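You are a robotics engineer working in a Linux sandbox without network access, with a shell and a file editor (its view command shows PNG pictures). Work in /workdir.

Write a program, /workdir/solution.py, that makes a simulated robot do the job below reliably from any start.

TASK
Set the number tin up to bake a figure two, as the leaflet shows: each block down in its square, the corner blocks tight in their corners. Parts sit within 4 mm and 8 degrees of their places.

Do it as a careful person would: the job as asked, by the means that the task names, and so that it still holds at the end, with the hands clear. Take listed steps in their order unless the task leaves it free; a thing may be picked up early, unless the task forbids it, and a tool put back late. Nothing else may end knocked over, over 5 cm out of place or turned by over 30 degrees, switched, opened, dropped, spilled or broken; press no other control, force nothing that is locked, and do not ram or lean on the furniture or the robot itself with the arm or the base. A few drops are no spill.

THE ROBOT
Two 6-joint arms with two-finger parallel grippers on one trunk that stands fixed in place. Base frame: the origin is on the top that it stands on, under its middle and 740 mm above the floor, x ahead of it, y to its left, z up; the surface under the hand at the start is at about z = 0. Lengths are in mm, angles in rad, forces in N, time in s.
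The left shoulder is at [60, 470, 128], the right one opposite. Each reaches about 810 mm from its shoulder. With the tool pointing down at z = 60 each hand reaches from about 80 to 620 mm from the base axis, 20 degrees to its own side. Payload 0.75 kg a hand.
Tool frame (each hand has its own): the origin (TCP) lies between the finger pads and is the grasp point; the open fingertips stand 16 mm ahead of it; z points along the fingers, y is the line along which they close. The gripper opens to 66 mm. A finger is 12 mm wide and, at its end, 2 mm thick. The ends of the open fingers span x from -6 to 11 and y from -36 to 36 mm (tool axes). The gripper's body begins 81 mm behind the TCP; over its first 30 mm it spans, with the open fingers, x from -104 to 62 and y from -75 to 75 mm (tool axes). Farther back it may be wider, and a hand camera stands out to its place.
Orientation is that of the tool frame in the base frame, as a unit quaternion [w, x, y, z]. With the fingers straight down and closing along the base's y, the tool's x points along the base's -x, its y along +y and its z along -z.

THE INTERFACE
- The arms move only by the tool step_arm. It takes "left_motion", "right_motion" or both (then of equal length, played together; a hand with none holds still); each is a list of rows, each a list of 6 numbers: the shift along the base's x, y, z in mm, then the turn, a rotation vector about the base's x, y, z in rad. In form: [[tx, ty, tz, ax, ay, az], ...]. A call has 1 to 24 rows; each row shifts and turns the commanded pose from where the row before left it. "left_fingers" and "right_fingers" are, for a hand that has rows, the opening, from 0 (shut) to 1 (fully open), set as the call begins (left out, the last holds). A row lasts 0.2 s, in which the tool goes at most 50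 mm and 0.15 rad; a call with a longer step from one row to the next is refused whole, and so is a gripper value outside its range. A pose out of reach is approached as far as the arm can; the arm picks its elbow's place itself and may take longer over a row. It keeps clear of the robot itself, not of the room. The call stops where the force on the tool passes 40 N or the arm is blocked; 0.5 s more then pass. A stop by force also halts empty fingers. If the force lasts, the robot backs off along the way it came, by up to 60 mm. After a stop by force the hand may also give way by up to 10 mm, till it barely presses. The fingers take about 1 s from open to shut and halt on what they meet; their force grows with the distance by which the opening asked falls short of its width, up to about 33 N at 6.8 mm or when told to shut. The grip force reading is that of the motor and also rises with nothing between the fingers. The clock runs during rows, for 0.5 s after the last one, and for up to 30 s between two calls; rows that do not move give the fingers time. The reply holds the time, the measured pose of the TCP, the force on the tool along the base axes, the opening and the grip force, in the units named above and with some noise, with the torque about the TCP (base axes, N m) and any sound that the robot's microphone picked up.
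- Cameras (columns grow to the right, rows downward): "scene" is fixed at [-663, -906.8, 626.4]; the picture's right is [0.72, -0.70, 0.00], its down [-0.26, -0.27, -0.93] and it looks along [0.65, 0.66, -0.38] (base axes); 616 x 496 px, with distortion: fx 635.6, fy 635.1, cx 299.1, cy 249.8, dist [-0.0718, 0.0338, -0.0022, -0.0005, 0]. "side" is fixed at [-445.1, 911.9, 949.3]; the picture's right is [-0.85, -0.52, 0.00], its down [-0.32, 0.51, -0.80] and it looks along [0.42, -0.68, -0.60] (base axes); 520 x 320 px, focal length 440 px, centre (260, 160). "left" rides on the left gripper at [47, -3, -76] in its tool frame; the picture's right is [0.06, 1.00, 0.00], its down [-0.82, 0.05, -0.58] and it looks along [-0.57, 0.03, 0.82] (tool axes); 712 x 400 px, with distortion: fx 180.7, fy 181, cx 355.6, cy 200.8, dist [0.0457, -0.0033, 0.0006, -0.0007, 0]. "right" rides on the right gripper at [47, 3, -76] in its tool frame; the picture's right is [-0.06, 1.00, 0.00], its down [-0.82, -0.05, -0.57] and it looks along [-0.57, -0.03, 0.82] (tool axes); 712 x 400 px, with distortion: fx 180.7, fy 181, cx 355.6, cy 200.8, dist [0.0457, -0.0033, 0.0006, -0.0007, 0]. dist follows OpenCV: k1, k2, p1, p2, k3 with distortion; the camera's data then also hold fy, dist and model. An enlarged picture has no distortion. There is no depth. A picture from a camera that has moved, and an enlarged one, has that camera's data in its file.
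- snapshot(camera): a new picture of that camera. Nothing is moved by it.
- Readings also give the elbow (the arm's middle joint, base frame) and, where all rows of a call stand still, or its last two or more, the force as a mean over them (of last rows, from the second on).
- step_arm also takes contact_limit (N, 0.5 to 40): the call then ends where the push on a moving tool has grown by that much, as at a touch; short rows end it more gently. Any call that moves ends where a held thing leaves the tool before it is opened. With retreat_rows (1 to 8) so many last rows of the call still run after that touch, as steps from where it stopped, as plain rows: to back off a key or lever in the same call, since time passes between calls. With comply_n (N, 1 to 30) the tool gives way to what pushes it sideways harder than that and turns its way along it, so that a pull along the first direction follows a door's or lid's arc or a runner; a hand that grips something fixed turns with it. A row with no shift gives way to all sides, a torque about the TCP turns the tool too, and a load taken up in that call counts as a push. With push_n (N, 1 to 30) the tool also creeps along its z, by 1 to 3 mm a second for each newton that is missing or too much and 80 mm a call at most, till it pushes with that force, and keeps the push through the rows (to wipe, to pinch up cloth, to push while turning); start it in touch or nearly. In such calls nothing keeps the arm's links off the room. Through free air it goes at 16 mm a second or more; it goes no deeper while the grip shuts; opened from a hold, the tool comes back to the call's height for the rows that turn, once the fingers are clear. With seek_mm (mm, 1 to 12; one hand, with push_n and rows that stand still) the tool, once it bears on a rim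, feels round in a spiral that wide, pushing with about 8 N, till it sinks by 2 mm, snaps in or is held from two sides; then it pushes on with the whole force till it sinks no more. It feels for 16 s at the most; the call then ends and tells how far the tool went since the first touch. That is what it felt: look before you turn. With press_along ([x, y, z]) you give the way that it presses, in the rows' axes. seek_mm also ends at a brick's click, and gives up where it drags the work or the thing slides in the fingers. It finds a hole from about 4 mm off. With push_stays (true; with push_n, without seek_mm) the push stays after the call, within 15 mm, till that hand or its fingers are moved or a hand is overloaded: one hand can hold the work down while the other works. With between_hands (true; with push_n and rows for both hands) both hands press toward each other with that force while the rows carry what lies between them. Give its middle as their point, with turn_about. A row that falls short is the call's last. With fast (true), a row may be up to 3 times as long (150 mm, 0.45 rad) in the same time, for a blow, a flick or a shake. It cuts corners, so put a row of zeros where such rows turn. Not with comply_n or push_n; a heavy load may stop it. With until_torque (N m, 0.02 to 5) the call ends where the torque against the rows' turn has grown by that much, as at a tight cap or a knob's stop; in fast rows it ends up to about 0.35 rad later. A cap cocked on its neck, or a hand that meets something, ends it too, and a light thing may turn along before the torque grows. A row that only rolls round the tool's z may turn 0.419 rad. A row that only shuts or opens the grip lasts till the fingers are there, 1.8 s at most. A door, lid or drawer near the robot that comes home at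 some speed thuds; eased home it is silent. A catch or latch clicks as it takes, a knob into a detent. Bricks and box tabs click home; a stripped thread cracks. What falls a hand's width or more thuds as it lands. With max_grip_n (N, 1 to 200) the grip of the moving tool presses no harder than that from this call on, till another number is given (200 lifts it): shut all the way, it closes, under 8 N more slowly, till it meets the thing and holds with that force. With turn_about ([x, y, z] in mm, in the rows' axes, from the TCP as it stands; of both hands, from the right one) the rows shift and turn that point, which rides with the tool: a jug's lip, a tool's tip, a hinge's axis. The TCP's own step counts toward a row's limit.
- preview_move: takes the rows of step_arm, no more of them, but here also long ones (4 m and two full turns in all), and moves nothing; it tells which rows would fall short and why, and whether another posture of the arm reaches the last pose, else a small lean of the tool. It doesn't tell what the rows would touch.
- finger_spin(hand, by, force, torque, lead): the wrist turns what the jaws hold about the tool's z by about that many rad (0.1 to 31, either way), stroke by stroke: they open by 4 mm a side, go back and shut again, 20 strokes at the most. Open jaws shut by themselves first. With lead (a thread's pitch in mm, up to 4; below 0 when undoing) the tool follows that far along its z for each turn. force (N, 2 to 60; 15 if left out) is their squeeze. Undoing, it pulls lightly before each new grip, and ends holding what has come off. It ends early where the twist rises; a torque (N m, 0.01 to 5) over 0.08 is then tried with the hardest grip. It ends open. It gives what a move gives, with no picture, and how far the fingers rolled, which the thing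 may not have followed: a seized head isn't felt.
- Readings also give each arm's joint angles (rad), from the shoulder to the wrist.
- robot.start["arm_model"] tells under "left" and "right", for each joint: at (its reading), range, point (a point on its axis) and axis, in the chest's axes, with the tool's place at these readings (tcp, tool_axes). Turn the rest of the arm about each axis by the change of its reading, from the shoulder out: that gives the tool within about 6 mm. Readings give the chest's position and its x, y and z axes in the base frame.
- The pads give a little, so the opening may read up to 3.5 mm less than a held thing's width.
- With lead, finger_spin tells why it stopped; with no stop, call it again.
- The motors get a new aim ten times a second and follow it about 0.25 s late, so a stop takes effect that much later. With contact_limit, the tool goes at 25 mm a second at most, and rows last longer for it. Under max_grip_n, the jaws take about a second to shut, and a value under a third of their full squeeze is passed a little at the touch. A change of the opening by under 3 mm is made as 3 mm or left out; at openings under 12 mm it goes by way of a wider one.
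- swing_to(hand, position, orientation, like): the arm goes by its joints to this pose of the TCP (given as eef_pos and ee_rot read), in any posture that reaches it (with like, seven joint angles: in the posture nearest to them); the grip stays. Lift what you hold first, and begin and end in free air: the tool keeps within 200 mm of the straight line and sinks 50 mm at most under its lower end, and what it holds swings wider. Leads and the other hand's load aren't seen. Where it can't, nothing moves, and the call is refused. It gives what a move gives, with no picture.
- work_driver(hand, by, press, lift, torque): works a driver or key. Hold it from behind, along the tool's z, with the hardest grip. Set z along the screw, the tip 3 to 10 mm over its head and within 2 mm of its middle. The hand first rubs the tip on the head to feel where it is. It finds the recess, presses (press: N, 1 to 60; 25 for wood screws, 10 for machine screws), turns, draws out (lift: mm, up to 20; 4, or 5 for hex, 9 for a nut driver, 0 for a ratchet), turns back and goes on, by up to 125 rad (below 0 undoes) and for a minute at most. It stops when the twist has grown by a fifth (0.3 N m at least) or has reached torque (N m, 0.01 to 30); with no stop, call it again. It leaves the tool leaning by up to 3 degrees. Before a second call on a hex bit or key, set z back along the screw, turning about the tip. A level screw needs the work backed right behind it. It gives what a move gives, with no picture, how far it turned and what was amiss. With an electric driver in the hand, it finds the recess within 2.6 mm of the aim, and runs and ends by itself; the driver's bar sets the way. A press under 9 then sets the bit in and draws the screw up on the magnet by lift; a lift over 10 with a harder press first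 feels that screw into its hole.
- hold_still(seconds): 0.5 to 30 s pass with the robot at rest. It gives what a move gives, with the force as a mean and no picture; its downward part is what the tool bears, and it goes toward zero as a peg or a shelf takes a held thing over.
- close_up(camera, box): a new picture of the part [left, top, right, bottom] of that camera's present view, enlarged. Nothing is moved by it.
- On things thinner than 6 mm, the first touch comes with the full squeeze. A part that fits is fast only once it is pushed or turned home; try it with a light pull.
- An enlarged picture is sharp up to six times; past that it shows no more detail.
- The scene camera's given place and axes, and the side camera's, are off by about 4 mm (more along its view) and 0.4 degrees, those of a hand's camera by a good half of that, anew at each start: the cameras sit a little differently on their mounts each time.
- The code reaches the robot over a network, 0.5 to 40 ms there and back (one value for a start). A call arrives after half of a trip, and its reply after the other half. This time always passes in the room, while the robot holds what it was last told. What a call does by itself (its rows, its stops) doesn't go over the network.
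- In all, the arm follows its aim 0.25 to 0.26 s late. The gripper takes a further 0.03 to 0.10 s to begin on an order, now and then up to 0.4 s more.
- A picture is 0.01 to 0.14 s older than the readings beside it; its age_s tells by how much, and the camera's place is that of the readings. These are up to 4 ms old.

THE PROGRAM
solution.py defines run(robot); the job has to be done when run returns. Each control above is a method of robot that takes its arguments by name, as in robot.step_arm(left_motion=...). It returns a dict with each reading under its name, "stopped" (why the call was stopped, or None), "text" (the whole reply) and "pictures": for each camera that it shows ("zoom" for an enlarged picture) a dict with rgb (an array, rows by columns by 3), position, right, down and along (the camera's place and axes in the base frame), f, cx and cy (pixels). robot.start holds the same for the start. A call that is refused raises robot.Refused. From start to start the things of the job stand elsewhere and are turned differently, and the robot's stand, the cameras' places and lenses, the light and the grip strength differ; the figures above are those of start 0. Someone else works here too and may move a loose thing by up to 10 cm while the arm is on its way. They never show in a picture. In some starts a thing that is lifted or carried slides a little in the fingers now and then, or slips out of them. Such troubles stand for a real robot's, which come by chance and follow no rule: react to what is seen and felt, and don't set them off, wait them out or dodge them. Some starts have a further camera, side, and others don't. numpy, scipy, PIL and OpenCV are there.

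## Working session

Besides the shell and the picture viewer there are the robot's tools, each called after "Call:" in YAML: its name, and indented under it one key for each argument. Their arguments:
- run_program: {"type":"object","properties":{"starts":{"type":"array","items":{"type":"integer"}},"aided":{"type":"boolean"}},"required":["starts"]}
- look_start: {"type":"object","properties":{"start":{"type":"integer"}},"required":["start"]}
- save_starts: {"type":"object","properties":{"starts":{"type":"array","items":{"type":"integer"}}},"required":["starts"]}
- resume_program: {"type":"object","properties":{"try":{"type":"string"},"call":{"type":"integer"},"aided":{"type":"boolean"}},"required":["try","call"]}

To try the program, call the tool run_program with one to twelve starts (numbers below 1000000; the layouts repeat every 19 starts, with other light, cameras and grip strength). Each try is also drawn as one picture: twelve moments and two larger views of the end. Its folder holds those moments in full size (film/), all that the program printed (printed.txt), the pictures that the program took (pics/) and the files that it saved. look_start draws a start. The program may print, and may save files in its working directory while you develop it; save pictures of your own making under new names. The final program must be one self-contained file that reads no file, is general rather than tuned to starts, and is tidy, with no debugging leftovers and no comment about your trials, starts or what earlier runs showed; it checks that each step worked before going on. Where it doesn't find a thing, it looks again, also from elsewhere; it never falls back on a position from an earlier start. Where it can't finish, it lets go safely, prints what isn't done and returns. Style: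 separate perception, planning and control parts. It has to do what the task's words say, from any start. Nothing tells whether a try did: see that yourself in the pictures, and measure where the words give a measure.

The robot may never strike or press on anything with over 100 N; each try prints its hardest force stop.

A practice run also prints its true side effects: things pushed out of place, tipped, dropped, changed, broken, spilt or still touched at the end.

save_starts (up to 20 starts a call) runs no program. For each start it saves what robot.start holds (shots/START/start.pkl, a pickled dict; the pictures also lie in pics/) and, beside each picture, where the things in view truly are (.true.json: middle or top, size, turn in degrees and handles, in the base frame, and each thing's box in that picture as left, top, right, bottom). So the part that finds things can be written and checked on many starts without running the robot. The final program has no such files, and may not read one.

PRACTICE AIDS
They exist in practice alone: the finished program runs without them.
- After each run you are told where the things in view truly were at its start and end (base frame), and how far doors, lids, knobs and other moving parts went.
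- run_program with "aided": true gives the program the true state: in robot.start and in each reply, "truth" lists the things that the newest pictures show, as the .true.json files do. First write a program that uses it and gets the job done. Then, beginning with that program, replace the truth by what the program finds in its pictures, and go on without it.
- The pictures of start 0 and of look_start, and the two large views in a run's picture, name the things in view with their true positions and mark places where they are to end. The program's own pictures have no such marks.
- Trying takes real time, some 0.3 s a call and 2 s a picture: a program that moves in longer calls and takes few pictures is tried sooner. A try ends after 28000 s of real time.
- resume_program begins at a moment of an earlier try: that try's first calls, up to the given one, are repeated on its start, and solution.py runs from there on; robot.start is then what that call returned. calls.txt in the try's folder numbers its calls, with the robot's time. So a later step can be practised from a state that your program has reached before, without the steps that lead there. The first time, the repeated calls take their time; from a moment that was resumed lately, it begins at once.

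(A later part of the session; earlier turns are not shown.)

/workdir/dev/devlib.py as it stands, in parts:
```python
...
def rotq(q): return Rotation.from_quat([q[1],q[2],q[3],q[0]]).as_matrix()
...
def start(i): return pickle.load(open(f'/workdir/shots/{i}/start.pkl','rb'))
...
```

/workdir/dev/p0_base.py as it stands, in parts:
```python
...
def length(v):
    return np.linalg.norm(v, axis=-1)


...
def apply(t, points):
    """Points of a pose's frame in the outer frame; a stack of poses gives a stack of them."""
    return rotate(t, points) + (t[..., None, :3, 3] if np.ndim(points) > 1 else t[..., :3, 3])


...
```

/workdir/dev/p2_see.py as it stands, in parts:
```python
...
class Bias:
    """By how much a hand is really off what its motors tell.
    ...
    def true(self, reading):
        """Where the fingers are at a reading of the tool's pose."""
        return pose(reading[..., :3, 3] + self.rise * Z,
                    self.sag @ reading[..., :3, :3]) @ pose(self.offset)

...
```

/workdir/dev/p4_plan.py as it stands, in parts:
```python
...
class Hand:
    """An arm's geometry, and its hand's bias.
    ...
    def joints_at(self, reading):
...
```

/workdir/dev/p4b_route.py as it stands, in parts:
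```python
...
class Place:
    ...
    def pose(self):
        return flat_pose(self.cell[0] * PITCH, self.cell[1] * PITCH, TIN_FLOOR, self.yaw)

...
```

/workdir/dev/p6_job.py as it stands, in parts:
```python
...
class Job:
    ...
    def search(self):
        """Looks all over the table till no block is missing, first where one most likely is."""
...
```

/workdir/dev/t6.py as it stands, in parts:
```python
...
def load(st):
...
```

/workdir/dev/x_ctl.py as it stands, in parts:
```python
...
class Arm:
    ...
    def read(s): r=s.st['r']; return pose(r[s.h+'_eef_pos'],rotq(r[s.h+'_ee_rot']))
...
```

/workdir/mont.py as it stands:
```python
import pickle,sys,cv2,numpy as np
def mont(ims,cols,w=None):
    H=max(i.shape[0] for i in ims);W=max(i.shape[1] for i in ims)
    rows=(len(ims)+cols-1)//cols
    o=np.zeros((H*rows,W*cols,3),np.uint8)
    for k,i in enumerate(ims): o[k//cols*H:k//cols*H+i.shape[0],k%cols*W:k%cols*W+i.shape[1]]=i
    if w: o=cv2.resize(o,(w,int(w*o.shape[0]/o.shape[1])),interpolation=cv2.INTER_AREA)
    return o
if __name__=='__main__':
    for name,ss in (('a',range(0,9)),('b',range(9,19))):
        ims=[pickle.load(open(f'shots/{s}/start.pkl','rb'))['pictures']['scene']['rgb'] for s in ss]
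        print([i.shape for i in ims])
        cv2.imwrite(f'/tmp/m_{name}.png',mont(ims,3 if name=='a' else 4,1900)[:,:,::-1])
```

View /tmp/v.png

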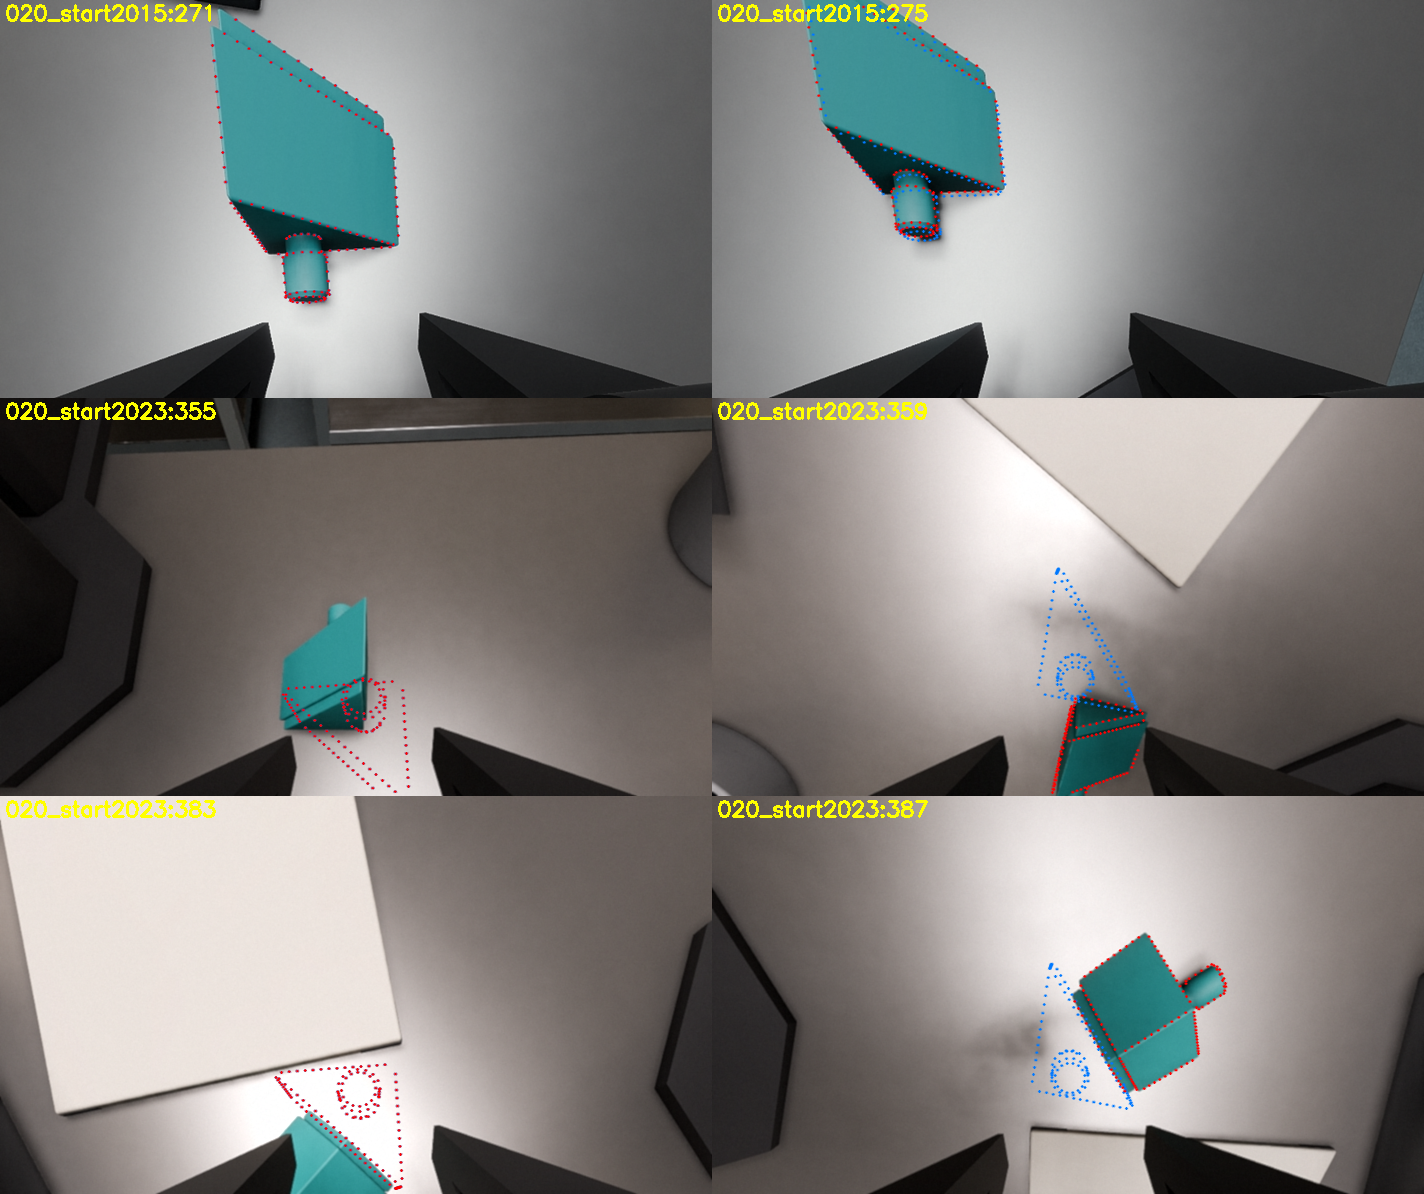

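```bash
cd /workdir/dev; cat > t51.py <<'E'
from devlib import *
import re
st=start(0); H={s:Hand(s,st['arm_model'][s],np.array(st['chest position'])) for s in('right','left')}
keys=set()
for d in sorted(glob.glob('/workdir/runs/01[4-9]_*/log.pkl')+glob.glob('/workdir/runs/02*_*/log.pkl')):
    L,M=pickle.load(open(d,'rb')); k0=0
    for n,k,r in M:
        keys|=set(r)
        m=re.search(r'out of reach.*',r['text'])
        if m and k0<2:
            k0+=1; s='right' if 'right_motion' in k else 'left'; T=pose(r[s+'_eef_pos'],rotq(r[s+'_ee_rot']))
            print(d.split('/')[3],n,s[0],T[:3,3].round(),H[s].joints_at(T),m.group(0)[48:135])
print([k for k in keys if not k.startswith(('left','right'))])
E
python t51.py | sed 's/  */ /g'; cat > t52.py <<'E'
from devlib import *
import re
for d in sorted(glob.glob('/workdir/runs/01[5-9]_*/log.pkl')+glob.glob('/workdir/runs/02*_*/log.pkl')):
    L,M=pickle.load(open(d,'rb')); t=open(d[:-3]+'txt').read(); LL={l['n']:l for l in L}
    for m in re.finditer(r'to \(array\(\[([^\]]*)\]\), (\d+)\)\n *\[pic (\d+)\].*?\[pic (\d+)\]\n *\w+ at [^\n]*worth ([-\d.]+)',t,re.S):
        p=np.array([float(x) for x in m.group(1).split(',')]); l=LL[int(m.group(3))]; 
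        if abs(p[1])<140 or not l['load']: continue
        b=Bias(); b.sag,b.rise,b.offset=l['bias']; at=b.true(l['reading'])@l['load'][1]; c=apply(at,(0,0,33))
        T=[x for x in l['truth'] if 'tin block' in x['name']]; x=min(T,key=lambda x:length(x['centre']-c))
        l2=LL[int(m.group(4))]; T=[y for y in l2['truth'] if 'tin block' in y['name']]; y=min(T,key=lambda y:length((y['centre']-c)[:2]))
        print(d.split('/')[3][:3]+d.split('/')[3][9:],l['side'][0],int(p[0]),int(p[1]),m.group(2),'dz %.0f'%(x['centre'][2]-c[2]),'t%.0f'%y['tilt'],'FELL' if abs(y['tilt']-int(m.group(2)))>30 else '',end=' | ')
E
python t52.py
```

```text
015_start14 353 l [ 120. -151. 82.] [-1.66 0.96 0.86 0.76 1.02 -1.27] row 3 (row 3: the arm would meet the robot's body; short by 29.0 mm and 0.035 rad)
015_start14 361 l [ 133. -192. 24.] [-1.62 1.13 0.76 0.79 0.83 -1.23] row 1 (row 1: the arm would meet the robot's body; short by 3.0 mm and 0.0 rad)
016_start120 271 r [ 222. -437. 50.] [-0.51 0.16 2.36 0.6 1.3 -2.75] row 1 (row 1: the arm would meet the robot's body; short by 8.0 mm and 0.017 rad)
016_start120 273 r [ 220. -436. 52.] [-0.51 0.16 2.36 0.59 1.32 -2.75] row 3 (row 3: the arm would meet the robot's body; short by 9.0 mm and 0.0 rad)
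020_start2015 268 r [ 156. -320. 63.] [ 1.59 -0.42 2.61 -0.68 0.92 -1.49] row 2 (row 2: the arm would meet the robot's body; short by 11.0 mm and 0.0 rad)
020_start2015 270 r [ 156. -328. 62.] [ 1.6 -0.42 2.61 -0.65 0.96 -1.52] row 2 (row 2: the arm would meet the robot's body; short by 9.0 mm and 0.0 rad)
['stopped in row 5 (right hand)', 'time_s', 'stopped in row 8 (left hand)', 'text', 'chest axes', 'stopped in row 8 (right hand)', 'stopped in row 5 (left hand)', 'chest position', 'stopped in row 7 (right hand)', 'stopped', 'truth', 'stopped in row 6 (right hand)', 'stopped in row 4 (right hand)', 'stopped in row 6 (left hand)', 'stopped in row 7 (left hand)']
01514 r 365 -305 90 dz 1 t95  | 01514 r 167 -237 90 dz -0 t90  | 01514 r 138 -223 0 dz 1 t0  | 01517 r 159 -259 0 dz 7 t0  | 0152 r 144 -244 90 dz -3 t88  | 0155 r 144 -244 90 dz -2 t89  | 0155 r 275 -215 90 dz -2 t90  | 0155 r 138 -217 0 dz -3 t0  | 0160 r 306 -244 90 dz 4 t90  | 0160 r 138 -223 0 dz -7 t0  | 016114 r 306 -244 90 dz 4 t90  | 016114 r 138 -223 0 dz -7 t0  | 016115 r 159 -229 0 dz 1 t0  | 016115 r 159 -211 0 dz -2 t0  | 016116 r 276 -214 90 dz -3 t90  | 016116 r 288 -217 0 dz 7 t0  | 016119 r 144 -244 90 dz -1 t89  | 016119 l 393 332 0 dz -2 t12  | 016119 r 309 -244 90 dz -7 t90  | 016119 l 219 239 0 dz 4 t0  | 016120 r 133 -200 90 dz 6 t90  | 016120 r 243 -328 0 dz -1 t0  | 016128 r 317 -237 90 dz -0 t90  | 016128 r 145 -245 90 dz 2 t90  | 016128 l 138 233 0 dz 2 t0  | 016128 l 159 239 0 dz 2 t0  | 017123 r 305 -247 90 dz 6 t90  | 017123 r 159 -229 0 dz 4 t0  | 017123 r 288 -217 0 dz 11 t0  | 017133 r 275 -213 90 dz 4 t90  | 017133 r 138 -223 0 dz -4 t0  | 017134 r 159 -229 0 dz 0 t0  | 017135 r 275 -213 90 dz 3 t90  | 017135 r 138 -223 0 dz 9 t0  | 017138 r 279 -246 90 dz 3 t90  | 017138 r 143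 -245 90 dz 5 t89  | 017138 l 141 269 0 dz 0 t0  | 017138 r 288 -217 0 dz 6 t0  | 017139 r 235 -313 90 dz 4 t90  | 017139 r 162 -200 90 dz 5 t90  | 017139 r 273 -382 0 dz -5 t0  | 017142 r 365 -247 90 dz 5 t90  | 017142 r 237 -328 0 dz 8 t0  | 017142 r 159 -229 0 dz 5 t0  | 017147 r 290 -238 90 dz 2 t90  | 017147 r 157 -305 90 dz 1 t90  | 017147 l 159 239 0 dz -3 t0  | 017161 r 305 -247 90 dz 5 t90  | 017161 r 159 -229 0 dz 4 t0  | 0191002 r 290 -238 90 dz -0 t90  | 0191002 r 157 -305 90 dz -0 t90  | 0191002 l 162 233 0 dz -5 t0  | 0191002 r 303 -232 0 dz -3 t0  | 0191004 r 162 -223 0 dz 3 t0  | 0191007 r 143 -245 90 dz -5 t90  | 0191007 l 159 221 0 dz -4 t0  | 0191007 r 282 -200 90 dz -1 t90  | 0191007 r 159 -229 0 dz -6 t0  | 0191008 r 159 -229 0 dz 5 t0  | 0191009 r 275 -213 90 dz -2 t90  | 0191009 r 138 -223 0 dz 5 t0  | 0191012 r 143 -245 90 dz 1 t89  | 0191012 l 228 233 0 dz 5 t0  | 0191012 r 309 -246 90 dz -2 t90  | 0191012 l 249 239 0 dz 6 t0  | 0191013 r 279 -361 0 dz 1 t21  | 019123 l 177 235 90 dz -1 t90  | 019123 l 159 221 0 dz 0 t0  | 0202014 r 125 -213 90 dz 2 t90  | 0202014 r 138 -223 0 dz -7 t0  | 0202015 r 162 -193 0 dz -2 t0  | 0202016 r 143 -245 90 dz 2 t88  | 0202016 r 138 -217 0 dz 3 t90 FELL | 0202016 r 288 -217 0 dz 6 t0  | 0202019 r 279 -246 90 dz 2 t90  | 0202019 r 143 -245 90 dz 4 t89  | 0202019 l 141 269 0 dz 0 t0  | 0202019 l 219 239 0 dz 3 t0  | 0202020 r 235 -313 90 dz 5 t90  | 0202020 r 228 -337 0 dz 2 t0  | 0202023 r 176 -229 90 dz 3 t90  | 0202023 r 159 -229 0 dz 10 t90 FELL | 0202023 r 147 -208 0 dz 12 t90 FELL | 0202023 r 138 -217 0 dz -0 t90 FELL | 0202023 r 288 -217 0 dz 8 t0  | 
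```

```bash
cd /workdir/dev; wc -l *.py build.sh | tail -80; cat build.sh; cat p0_base.py p1_shapes.py
```

```text
    50 devlib.py
     4 ed.py
    11 final_check.py
    29 fit0.py
    51 fit1.py
    83 fit2.py
    36 kin.py
   137 old_p0_base.py
   173 p0_base.py
   191 p1_shapes.py
   332 p2_see.py
   322 p3_find.py
   190 p4_plan.py
   334 p4b_route.py
   167 p5_control.py
   495 p6_job.py
    14 sumry.py
     9 t1.py
    21 t10.py
    10 t10b.py
    15 t11.py
    25 t12.py
     5 t13.py
    14 t14.py
     9 t15.py
     7 t16.py
    23 t17.py
    10 t18.py
    14 t19.py
    33 t2.py
    10 t20.py
    14 t21.py
    16 t22.py
    19 t23.py
    21 t24.py
    28 t25.py
    10 t26.py
    11 t27.py
    20 t28.py
    29 t29.py
    18 t3.py
     9 t30.py
    11 t31.py
    17 t32.py
    11 t33.py
    15 t34.py
    20 t35.py
    19 t36.py
    14 t37.py
     7 t38.py
    11 t39.py
     9 t4.py
    18 t40.py
    31 t41.py
    21 t42.py
     5 t43.py
    21 t44.py
    14 t45.py
    22 t46.py
    12 t47.py
    12 t48.py
    17 t49.py
    12 t5.py
    13 t50.py
    13 t51.py
    11 t52.py
    22 t6.py
     5 t7.py
    14 t8.py
    15 t9.py
    40 x1.py
    16 x2.py
    20 x3.py
    48 x4.py
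    43 x_ctl.py
    33 z_dev.py
    45 z_dev2.py
     6 z_leaf.py
     6 build.sh
  3829 total
#!/bin/sh
# build.sh: development build;  build.sh final: without the development lines
cd /workdir/dev
P="p0_base.py p1_shapes.py p2_see.py p3_find.py p4_plan.py p4b_route.py p5_control.py p6_job.py"
if [ "$1" = final ]; then cat $P | grep -v '#dev$' > ../solution.py; else cat $P ${1:-z_dev.py} > ../solution.py; fi
python -m py_compile ../solution.py && wc -l ../solution.py
"""Sets the number tin up for a figure two with two arms and their hand cameras.

Lengths are in mm and angles in rad. A pose is a 4 x 4 matrix. The parts of this file:
geometry, the things' shapes, perception, planning, control, and the job itself.
"""
from dataclasses import astuple, dataclass
from functools import cached_property, lru_cache
from itertools import chain, product

import cv2
import numpy as np
from scipy.ndimage import gaussian_filter1d, grey_opening
from scipy.spatial import ConvexHull
from scipy.spatial.transform import Rotation

# ======================================================================================
# Geometry
# ======================================================================================

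X, Y, Z = np.eye(3)
DEG = np.pi / 180


def length(v):
    return np.linalg.norm(v, axis=-1)


def dot(a, b):
    return np.sum(a * b, -1)


def unit(v):
    return np.asarray(v, float) / np.maximum(length(v), 1e-12)[..., None]


def turn(vector):
    """The rotation matrix of a rotation vector."""
    return Rotation.from_rotvec(vector).as_matrix()


def about(axis, angles):
    """The rotation about an axis by an angle, or a stack of them."""
    return turn(np.multiply.outer(angles, axis))


def turn_vector(matrix):
    return Rotation.from_matrix(matrix).as_rotvec()


def angle_between(a, b):
    return np.arccos(np.clip(dot(unit(a), unit(b)), -1, 1))


def turn_between(a, b):
    """The smallest rotation that takes direction a to direction b."""
    return turn(unit(np.cross(a, b) + 1e-9 * X) * angle_between(a, b))


def wrap(angle, period=2 * np.pi):
    return (angle + period / 2) % period - period / 2


def pose(position=(0, 0, 0), rotation=np.eye(3)):
    """One pose, or a stack of them if positions or rotations are stacked."""
    stack = np.broadcast_shapes(np.shape(position)[:-1], np.shape(rotation)[:-2])
    result = np.zeros(stack + (4, 4))
    result[..., :3, :3], result[..., :3, 3], result[..., 3, 3] = rotation, position, 1
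    return result


def flat_pose(x, y, z, yaw):
    return pose((x, y, z), turn(Z * yaw))


def inverse(t):
    return np.linalg.inv(t)


def rotate(t, vectors):
    return np.asarray(vectors, float) @ np.swapaxes(t[..., :3, :3], -1, -2)


def apply(t, points):
    """Points of a pose's frame in the outer frame; a stack of poses gives a stack of them."""
    return rotate(t, points) + (t[..., None, :3, 3] if np.ndim(points) > 1 else t[..., :3, 3])


def shifted(t, shift):
    return pose(t[..., :3, 3] + shift, t[..., :3, :3])


def turned(t, spin, pivot):
    """Pose t turned by a rotation vector about a point."""
    return pose(pivot - turn(spin) @ pivot, turn(spin)) @ t


def yaw_of(t):
    return float(np.arctan2(t[1, 0] - t[0, 1], t[0, 0] + t[1, 1]))


def tilt_of(t):
    return angle_between(t[..., :3, 2], Z)


def difference(a, b):
    """The shift and the turn (a rotation vector) that take pose a to pose b."""
    return b[:3, 3] - a[:3, 3], turn_vector(b[:3, :3] @ a[:3, :3].T)


def blend(a, b, share):
    shift, spin = difference(a, b)
    return pose(a[:3, 3] + share * shift, turn(share * spin) @ a[:3, :3])


def grid(*axes):
    return np.stack(np.meshgrid(*axes, indexing="ij"), -1).reshape(-1, len(axes)).astype(float)


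def spaced(a, b, step, margin=0.0):
    """Points along the segment from a to b that keep a margin from its ends."""
    a, b = np.asarray(a, float), np.asarray(b, float)
    count = max(2, round((length(b - a) - 2 * margin) / step) + 1)
    return a + np.linspace(margin, length(b - a) - margin, count)[:, None] * unit(b - a)


def compass(count):
    """Level unit vectors, evenly spread."""
    angles = np.arange(count) * 2 * np.pi / count
    return np.c_[np.cos(angles), np.sin(angles), np.zeros(count)]


class Solid:
    """The convex hull of some corners."""

    def __init__(self, corners):
        self.corners = np.asarray(corners, float)
        planes = np.unique(np.round(ConvexHull(self.corners).equations, 4) + 0.0, axis=0)
        self.normals, self.offsets = planes[:, :3], -planes[:, 3]

    @classmethod
    def prism(cls, outline, low, high):
        return cls([(p[0], p[1], z) for z in (low, high) for p in outline])

    @classmethod
    def box(cls, xs, ys, zs):
        return cls(grid(xs, ys, zs))

    def distance(self, points):
        """A lower bound of the points' distance from the solid, below 0 inside it."""
        return np.max(points @ self.normals.T - self.offsets, -1)

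    def hides(self, eye, points, grow):
        """Whether the solid, grown on all sides, lies between the eye and each point."""
        rate = (points - eye) @ self.normals.T
        rate[np.abs(rate) < 1e-9] = 1e-9
        crossing = (self.offsets + grow - self.normals @ eye) / rate
        enter = np.max(np.where(rate < 0, crossing, 0.0), -1)
        leave = np.min(np.where(rate > 0, crossing, 1.0), -1)
        return enter < leave

    def edges(self):
        """Each edge as its two ends and the normals of the two faces that meet in it."""
        on_face = np.abs(self.corners @ self.normals.T - self.offsets) < 0.1
        for i, j in zip(*np.triu_indices(len(self.corners), 1)):
            faces = self.normals[on_face[i] & on_face[j]]
            if len(faces) == 2:
                yield self.corners[i], self.corners[j], faces[0], faces[1]

    @cached_property
    def wire(self):
        """Points along all edges."""
        return np.unique(np.vstack([spaced(a, b, 12) for a, b, _, _ in self.edges()]), axis=0)


# ======================================================================================
# Shapes
# ======================================================================================

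PITCH = 52.0            # of the tin's squares
TIN_FLOOR = 4.0         # heights above the table
TIN_RIB = 5.5
TIN_RIM = 50.0
BOARD_TOP = 8.0         # of the boards that the blocks come on
BLOCK_HALF = 25.5
BLOCK_FOOT = 6.4        # heights above a block's underside
BLOCK_TOP = 45.4
KNOB_TOP = 65.3
KNOB_RADIUS = 7.5
FINGER_TIP = 16.0       # ahead of the TCP
FULL_OPENING = 66.0
PAD = np.array([3.0, 0.0, 8.0])     # where the fingers hold a knob's middle, in the tool's frame

# How a line of a shape shows in a picture.
EDGE = 0                # any change of colour
CURVE = 1               # the same, but only where it is the shape's outline
SHADE = 2               # dark inside and light outside
RIM = 3                 # the same, but only where it is the shape's outline
RIDGE = 4               # a thin light line


class Shape:
    """Solids that fill a thing, and points along the lines that it shows in a picture.

    Each line is (points, tangents, one face's normal, the other's, rounding radius, kind).
    """

    def __init__(self, solids, lines):
        self.solids = solids
        self.corners = np.vstack([solid.corners for solid in solids])
        self.middle = solids[0].corners.mean(0)
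        self.points, self.tangents, self.first, self.second = (
            np.vstack([np.broadcast_to(line[i], line[0].shape) for line in lines])
            for i in range(4))
        self.radii, self.kinds = (
            np.concatenate([np.full(len(line[0]), line[i]) for line in lines]) for i in (4, 5))

    def facing(self, eyes):
        """Which line points show from each eye, and which of them are on the outline."""
        first, second = (eyes @ normals.T > dot(normals, self.points)
                         for normals in (self.first, self.second))
        outline = first != second
        shows = first | second | (self.kinds == SHADE)
        return np.where(np.isin(self.kinds, (CURVE, RIM)), outline, shows), outline

    def lines_from(self, eye):
        """Points, tangents, outward directions, kinds and outline flags of what the eye sees."""
        shows, outline = self.facing(eye)
        middle = self.first + self.second
        axis = self.points - (self.radii / (1 + dot(self.first, self.second)))[:, None] * middle
        grazing = unit(np.cross(axis - eye, self.tangents))
        grazing *= np.sign(dot(grazing, middle))[:, None]
        outward = np.where(outline[:, None], grazing, unit(middle))
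        points = axis + self.radii[:, None] * outward
        for solid in self.solids:
            shows &= (self.kinds == RIM) | ~solid.hides(eye, points, -0.4)
        return tuple(a[shows] for a in (points, self.tangents, outward, self.kinds, outline))


def lines_of(solid, step, margin, radius=0.0, wanted=lambda a, b: True):
    return [(spaced(a, b, step, min(margin, length(b - a) / 3)), unit(b - a), n, m, radius, EDGE)
            for a, b, n, m in solid.edges() if wanted(a, b)]


class BlockShape(Shape):
    """A block on an inset foot with a knob on top. Its origin is its square's middle, below."""

    def __init__(self, name, tint, outline, foot, knob, turns):
        self.name, self.tint = name, tint
        self.knob = np.array([*knob, 0.0])
        self.symmetries = pose(rotation=about(Z, np.arange(turns) * 2 * np.pi / turns))
        self.body = Solid.prism(outline, BLOCK_FOOT, BLOCK_TOP)
        foot, ring = Solid.prism(foot, 0, BLOCK_FOOT), compass(16)
        head = Solid.prism(self.knob + KNOB_RADIUS * ring, 51.5, 64)
        neck = Solid.prism(self.knob + 5.75 * ring, BLOCK_TOP, KNOB_TOP)
        lines = lines_of(self.body, 3.3, 4, 0.5)
        lines += lines_of(foot, 5, 5, 0.5, lambda a, b: a[2] == b[2] == 0)
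        around = np.cross(Z, ring)
        lines += [(self.knob + 6 * ring + KNOB_TOP * Z, around, Z, unit(ring + Z), 0, EDGE),
                  (self.knob + KNOB_RADIUS * ring + 64 * Z, around, unit(ring + Z), ring, 0, EDGE),
                  (self.knob + KNOB_RADIUS * ring + 51.5 * Z, around, -Z, ring, 0, CURVE),
                  (self.knob + 5.75 * ring + BLOCK_TOP * Z, around, ring, ring, 0, EDGE)]
        lines += [(spaced(a, b, 3, 1.5), Z, n, m, KNOB_RADIUS, CURVE)
                  for a, b, n, m in head.edges() if a[2] != b[2]]
        super().__init__([self.body, foot, head, neck], lines)
        self.wire = np.vstack([self.body.wire, foot.wire, head.corners[::4]])
        self.inside = np.vstack([self.middle + 0.75 * (self.body.corners - self.middle),
                                 self.knob + 57 * Z])

    def nearest_twin(self, at, other):
        """Of the poses that look the same as this one, the nearest to another, and its angle to it."""
        twins = at @ self.symmetries
        angles = length(turn_vector(twins[:, :3, :3] @ other[:3, :3].T))
        return twins[np.argmin(angles)], angles.min()

    def resting_attitudes(self, count):
        """The rotations that set it on its foot and on each side, turned all round the upright."""
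        spins = about(Z, np.arange(count) * 2 * np.pi / count)
        return [spins @ turn_between(down, -Z)
                for down in (-Z, *(n for n in self.body.normals if abs(n[2]) < 0.5))]


def square_shape():
    corners = grid((-1, 1), (-1, 1))
    return BlockShape("square", 1, BLOCK_HALF * corners, 24.0 * corners, (0, 0), 4)


def corner_shape():
    """Half a square, with its right angle at (-x, -y)."""
    outline = [(-25.4, -25.4), (24.8, -25.4), (-25.4, 24.8)]
    foot = [(-24, -24), (21.4, -24), (-24, 21.4)]
    return BlockShape("corner", -1, outline, foot, (-10.4, -10.4), 1)


def tin_shape():
    """The tin's x runs from the figure's foot to its head; its origin is on the table."""
    half = np.array([2.5, 1.5, 0]) * PITCH
    solids, lines = [], []
    for out in compass(4).round():
        along = np.cross(Z, out)
        middle, side = out * half, along * half
        solids.append(Solid([middle + a * out + b * (side + 4 * along) + c * Z
                             for a, b, c in grid((0, 4), (-1, 1), (0, TIN_RIM))]))
        wall = spaced(middle - side, middle + side, 4, 5)
        lines += [(wall - 0.8 * out + (TIN_FLOOR + 0.6) * Z, along, -out, -out, 0, SHADE),
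                  (wall + 4.9 * out + TIN_RIM * Z, along, out, Z, 2, RIM)]
    for across, along, count in ((X, Y, 5), (Y, X, 3)):
        for i in range(1, count):
            middle = (i - count / 2) * PITCH * across + TIN_RIB * Z
            rib = spaced(middle - along * half, middle + along * half, 4, 4)
            lines.append((rib, along, Z, Z, 0, RIDGE))
    return Shape(solids, lines)


def leaflet_shape():
    """A sheet that leans back, toward +x, on a prop; its origin is the middle of its foot."""
    stand = Solid([(x, y, z) for y in (-210, 210) for x, z in ((0, 0), (134, 265), (193, 0))])
    return Shape([stand], lines_of(stand, 10, 10, 0, lambda a, b: max(a[0], b[0]) < 150))


@lru_cache
def fingers_shape(opening):
    """Both fingers in the tool's frame. Sections are x from, x to, y from, y to and z."""
    taper = ((-2, 8.5, 0, 1.5, FINGER_TIP), (-22, 20, 5, 23, -37))
    belly = ((-22, 21, 5, 23, -37), (-25, 26, 5, 24, -43), (-25, 26, 5, 24, -50),
             (-20, 20, 5, 28, -76))
    outline = (((8.4, 1.1, FINGER_TIP), (11.9, 11.9, -4), X),
               ((8.4, 0.1, FINGER_TIP), (-1.6, 0.1, FINGER_TIP), -Y),
               ((-1.6, 0.1, FINGER_TIP), (-8.8, 2.1, -4), -Y))
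    solids, lines, out = [], [], Y * opening / 2
    for side in ((1, 1, 1), (1, -1, 1)):
        solids += [Solid([(out + (x, y, s[4])) * side for s in part for x in s[:2] for y in s[2:4]])
                   for part in (taper, belly)]
        for a, b, normal in outline:
            a, b, normal = (out + a) * side, (out + b) * side, normal * side
            lines.append((spaced(a, b, 1.5, 2), unit(b - a), normal, normal, 0, SHADE))
    return Shape(solids, lines)


SQUARE, CORNER = square_shape(), corner_shape()
TIN, LEAFLET = tin_shape(), leaflet_shape()


@dataclass(eq=False)
class Thing:
    shape: Shape
    pose: np.ndarray

    @property
    def middle(self):
        return apply(self.pose, self.shape.middle)

    @property
    def lowest(self):
        return apply(self.pose, self.shape.corners)[:, 2].min()

    def distance(self, points):
        local = apply(inverse(self.pose), points)
        return np.min([solid.distance(local) for solid in self.shape.solids], 0)

    def hides(self, eye, points, grow):
        back = inverse(self.pose)
        eye, points = apply(back, eye), apply(back, points)
        return np.any([solid.hides(eye, points, grow) for solid in self.shape.solids], 0)
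```

```bash
cd /workdir/dev; cat p5_control.py
```

```text
# ======================================================================================
# Control
# ======================================================================================

FRICTION = np.array([2, 14.5, 3.5, 3, 2, 2.5]) * 1e-3    # how far each joint trails its command
JITTER = 0.003                                      # by how much a joint's resting place varies
ROW_SHIFT, ROW_TURN = 34.0, 0.1                     # the most that a row of a way covers
STRIP = (178, 0, 534, 200)                          # the free part of a hand's picture


class Trouble(Exception):
    """A step did not go as planned."""


class Surprise(Trouble):
    """Things stand otherwise than planned, and it was seen how."""


def droop(joints):
    """By how much the arm's weight keeps its joints from their command."""
    upper, fore = np.sin(joints[1]), np.sin(joints[1] + joints[2])
    return np.array([0, 17 * upper + 10 * fore, 10 * fore, 0, 0, 0]) * -1e-3


class Link:
    """The robot and its newest readings, which tell of both arms."""

    def __init__(self, robot):
        self.robot, self.readings = robot, robot.start

    def step(self, **orders):
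        try:
            self.readings = self.robot.step_arm(**orders)
        except self.robot.Refused as refusal:
            raise Trouble(f"a move was refused: {refusal}") from refusal
        if self.readings["stopped"]:
            raise Trouble(f"a move was stopped: {self.readings['stopped']}")


class Arm:
    """Moves one hand, leading each joint by what its friction makes it trail."""

    def __init__(self, link, hand):
        self.link, self.hand, self.side = link, hand, hand.side
        self.wanted = self.joints       # the joints that were last asked for
        self.command = self.wanted + droop(self.wanted)     # what the motors are taken to aim at
        self.goal = self.tool           # the pose that it last set out for
        self.touching = False
        self.load = None                # the block that it holds, in the tool's frame
        self.white = None               # the colour of grey things in its camera

    @property
    def reading(self):
        w, x, y, z = self.link.readings[f"{self.side}_ee_rot"]
        return pose(self.link.readings[f"{self.side}_eef_pos"],
                    Rotation.from_quat([x, y, z, w]).as_matrix())

    @property
    def tool(self):
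        return self.hand.bias.true(self.reading)

    @property
    def aim(self):
        """The pose that was last asked for; it differs from the tool's while that presses."""
        return self.hand.tool_at(self.wanted)

    @property
    def joints(self):
        return self.hand.joints_at(self.reading)

    @property
    def opening(self):
        return float(self.link.readings[f"{self.side}_gripper_width"])

    def drive(self, commands):
        """Takes the motors' aim through rows of joints."""
        rows = []
        for command in commands:
            shift, spin = difference(self.hand.reading_at(self.command), self.hand.reading_at(command))
            parts = int(max(length(shift) / 49, length(spin) / 0.148)) + 1
            rows += [(np.r_[shift, spin] / parts).tolist()] * parts
            self.command = command
        rows += [[0.0] * 6] * 2
        try:
            for i in range(0, len(rows), 24):
                self.link.step(**{f"{self.side}_motion": rows[i:i + 24]})
        except Trouble:
            self.wanted, self.command, self.touching = self.joints, self.joints + droop(self.joints), False
            raise

    def follow(self, way, touch=False):
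        """Goes through rows of joints. With touch, the way may end against something.

        A free arm learns from each miss. One that touches something does not, so that it
        never presses harder from move to move.
        """
        way = np.vstack([self.wanted, way])
        start, commands = self.joints, []
        lead = (self.command - droop(self.wanted) - self.wanted) * self.touching
        moving = np.minimum(np.ptp(way, axis=0) / JITTER, 1)
        for before, joints in zip(way, way[1:]):
            heading = np.sign(joints - before) * (np.abs(joints - before) > 1e-5)
            lead = np.where(heading, (1 - moving) * lead * self.touching + moving * heading * FRICTION, lead)
            commands.append(joints + lead + droop(joints))
        self.drive(commands)
        self.wanted, self.touching = way[-1], touch
        if not touch:
            gain = min(0.45 + 2 * np.abs(self.joints - start).max(), 0.9)
            self.command = self.command - gain * np.clip(self.wanted - self.joints, -0.03, 0.03)
            self.wanted = self.joints

    def relax(self):
        """Stops pressing, and stays where it is."""
        if self.touching:
            self.drive([self.joints + droop(self.joints)])
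            self.wanted, self.touching = self.joints, False

    def travel(self, way):
        """Follows a finely spaced way of joints, easing in and out."""
        poses = self.hand.reading_at(way)
        steps = [difference(a, b) for a, b in zip(poses, poses[1:])]
        done = np.cumsum([0] + [max(length(shift) / ROW_SHIFT, length(spin) / ROW_TURN, 1e-6)
                                for shift, spin in steps])
        count = int(np.ceil(done[-1])) + 2
        pace = np.minimum(np.minimum(np.arange(count) + 1, count - np.arange(count)), 2)
        marks = np.cumsum(pace) / pace.sum() * done[-1]
        self.follow(np.stack([np.interp(marks, done, column) for column in way.T], -1))

    def move(self, *tools, step=20.0, touch=False):
        """Goes in straight lines through these poses of the tool, step mm a row."""
        at, poses, self.goal = self.aim, [], tools[-1]
        for tool in tools:
            shift, spin = difference(at, tool)
            count = int(np.ceil(max(length(shift) / step, length(spin) / (0.004 * step + 0.02), 1)))
            poses += [blend(at, tool, (i + 1) / count) for i in range(count)]
            at = tool
        way = self.hand.joints_for(np.array(poses))
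        if np.abs(np.diff(np.vstack([self.wanted, way]), axis=0)).max() > 1.0:
            raise Trouble(f"the {self.side} arm has no straight way there")
        self.follow(way, touch)

    def settle(self, tool, point, within, tries=3):
        """Moves to a pose, and again till a point of the tool's frame is level with its place.

        within tells by how many mm it may be off sideways and in height.
        """
        for _ in range(tries):
            miss = apply(self.tool, point) - apply(tool, point)
            if length(miss[:2]) > within[0] or abs(miss[2]) > within[1]:
                self.move(tool)

    def set_fingers(self, opening):
        self.relax()
        self.link.step(**{f"{self.side}_motion": [[0.0] * 6] * 3,
                          f"{self.side}_fingers": opening / FULL_OPENING})
        self.wanted = self.joints

    def look(self, box=STRIP):
        """A picture of the hand's camera: a part of it enlarged, or with box None all of it."""
        if box is None:
            picture = self.link.robot.snapshot(camera=self.side)["pictures"][self.side]
        else:
            picture = self.link.robot.close_up(camera=self.side, box=list(box))["pictures"]["zoom"]
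        opening = self.opening + (1.5 if self.load else 0)
        return View(picture, self.reading, opening, self.hand.bias, self.white)
```

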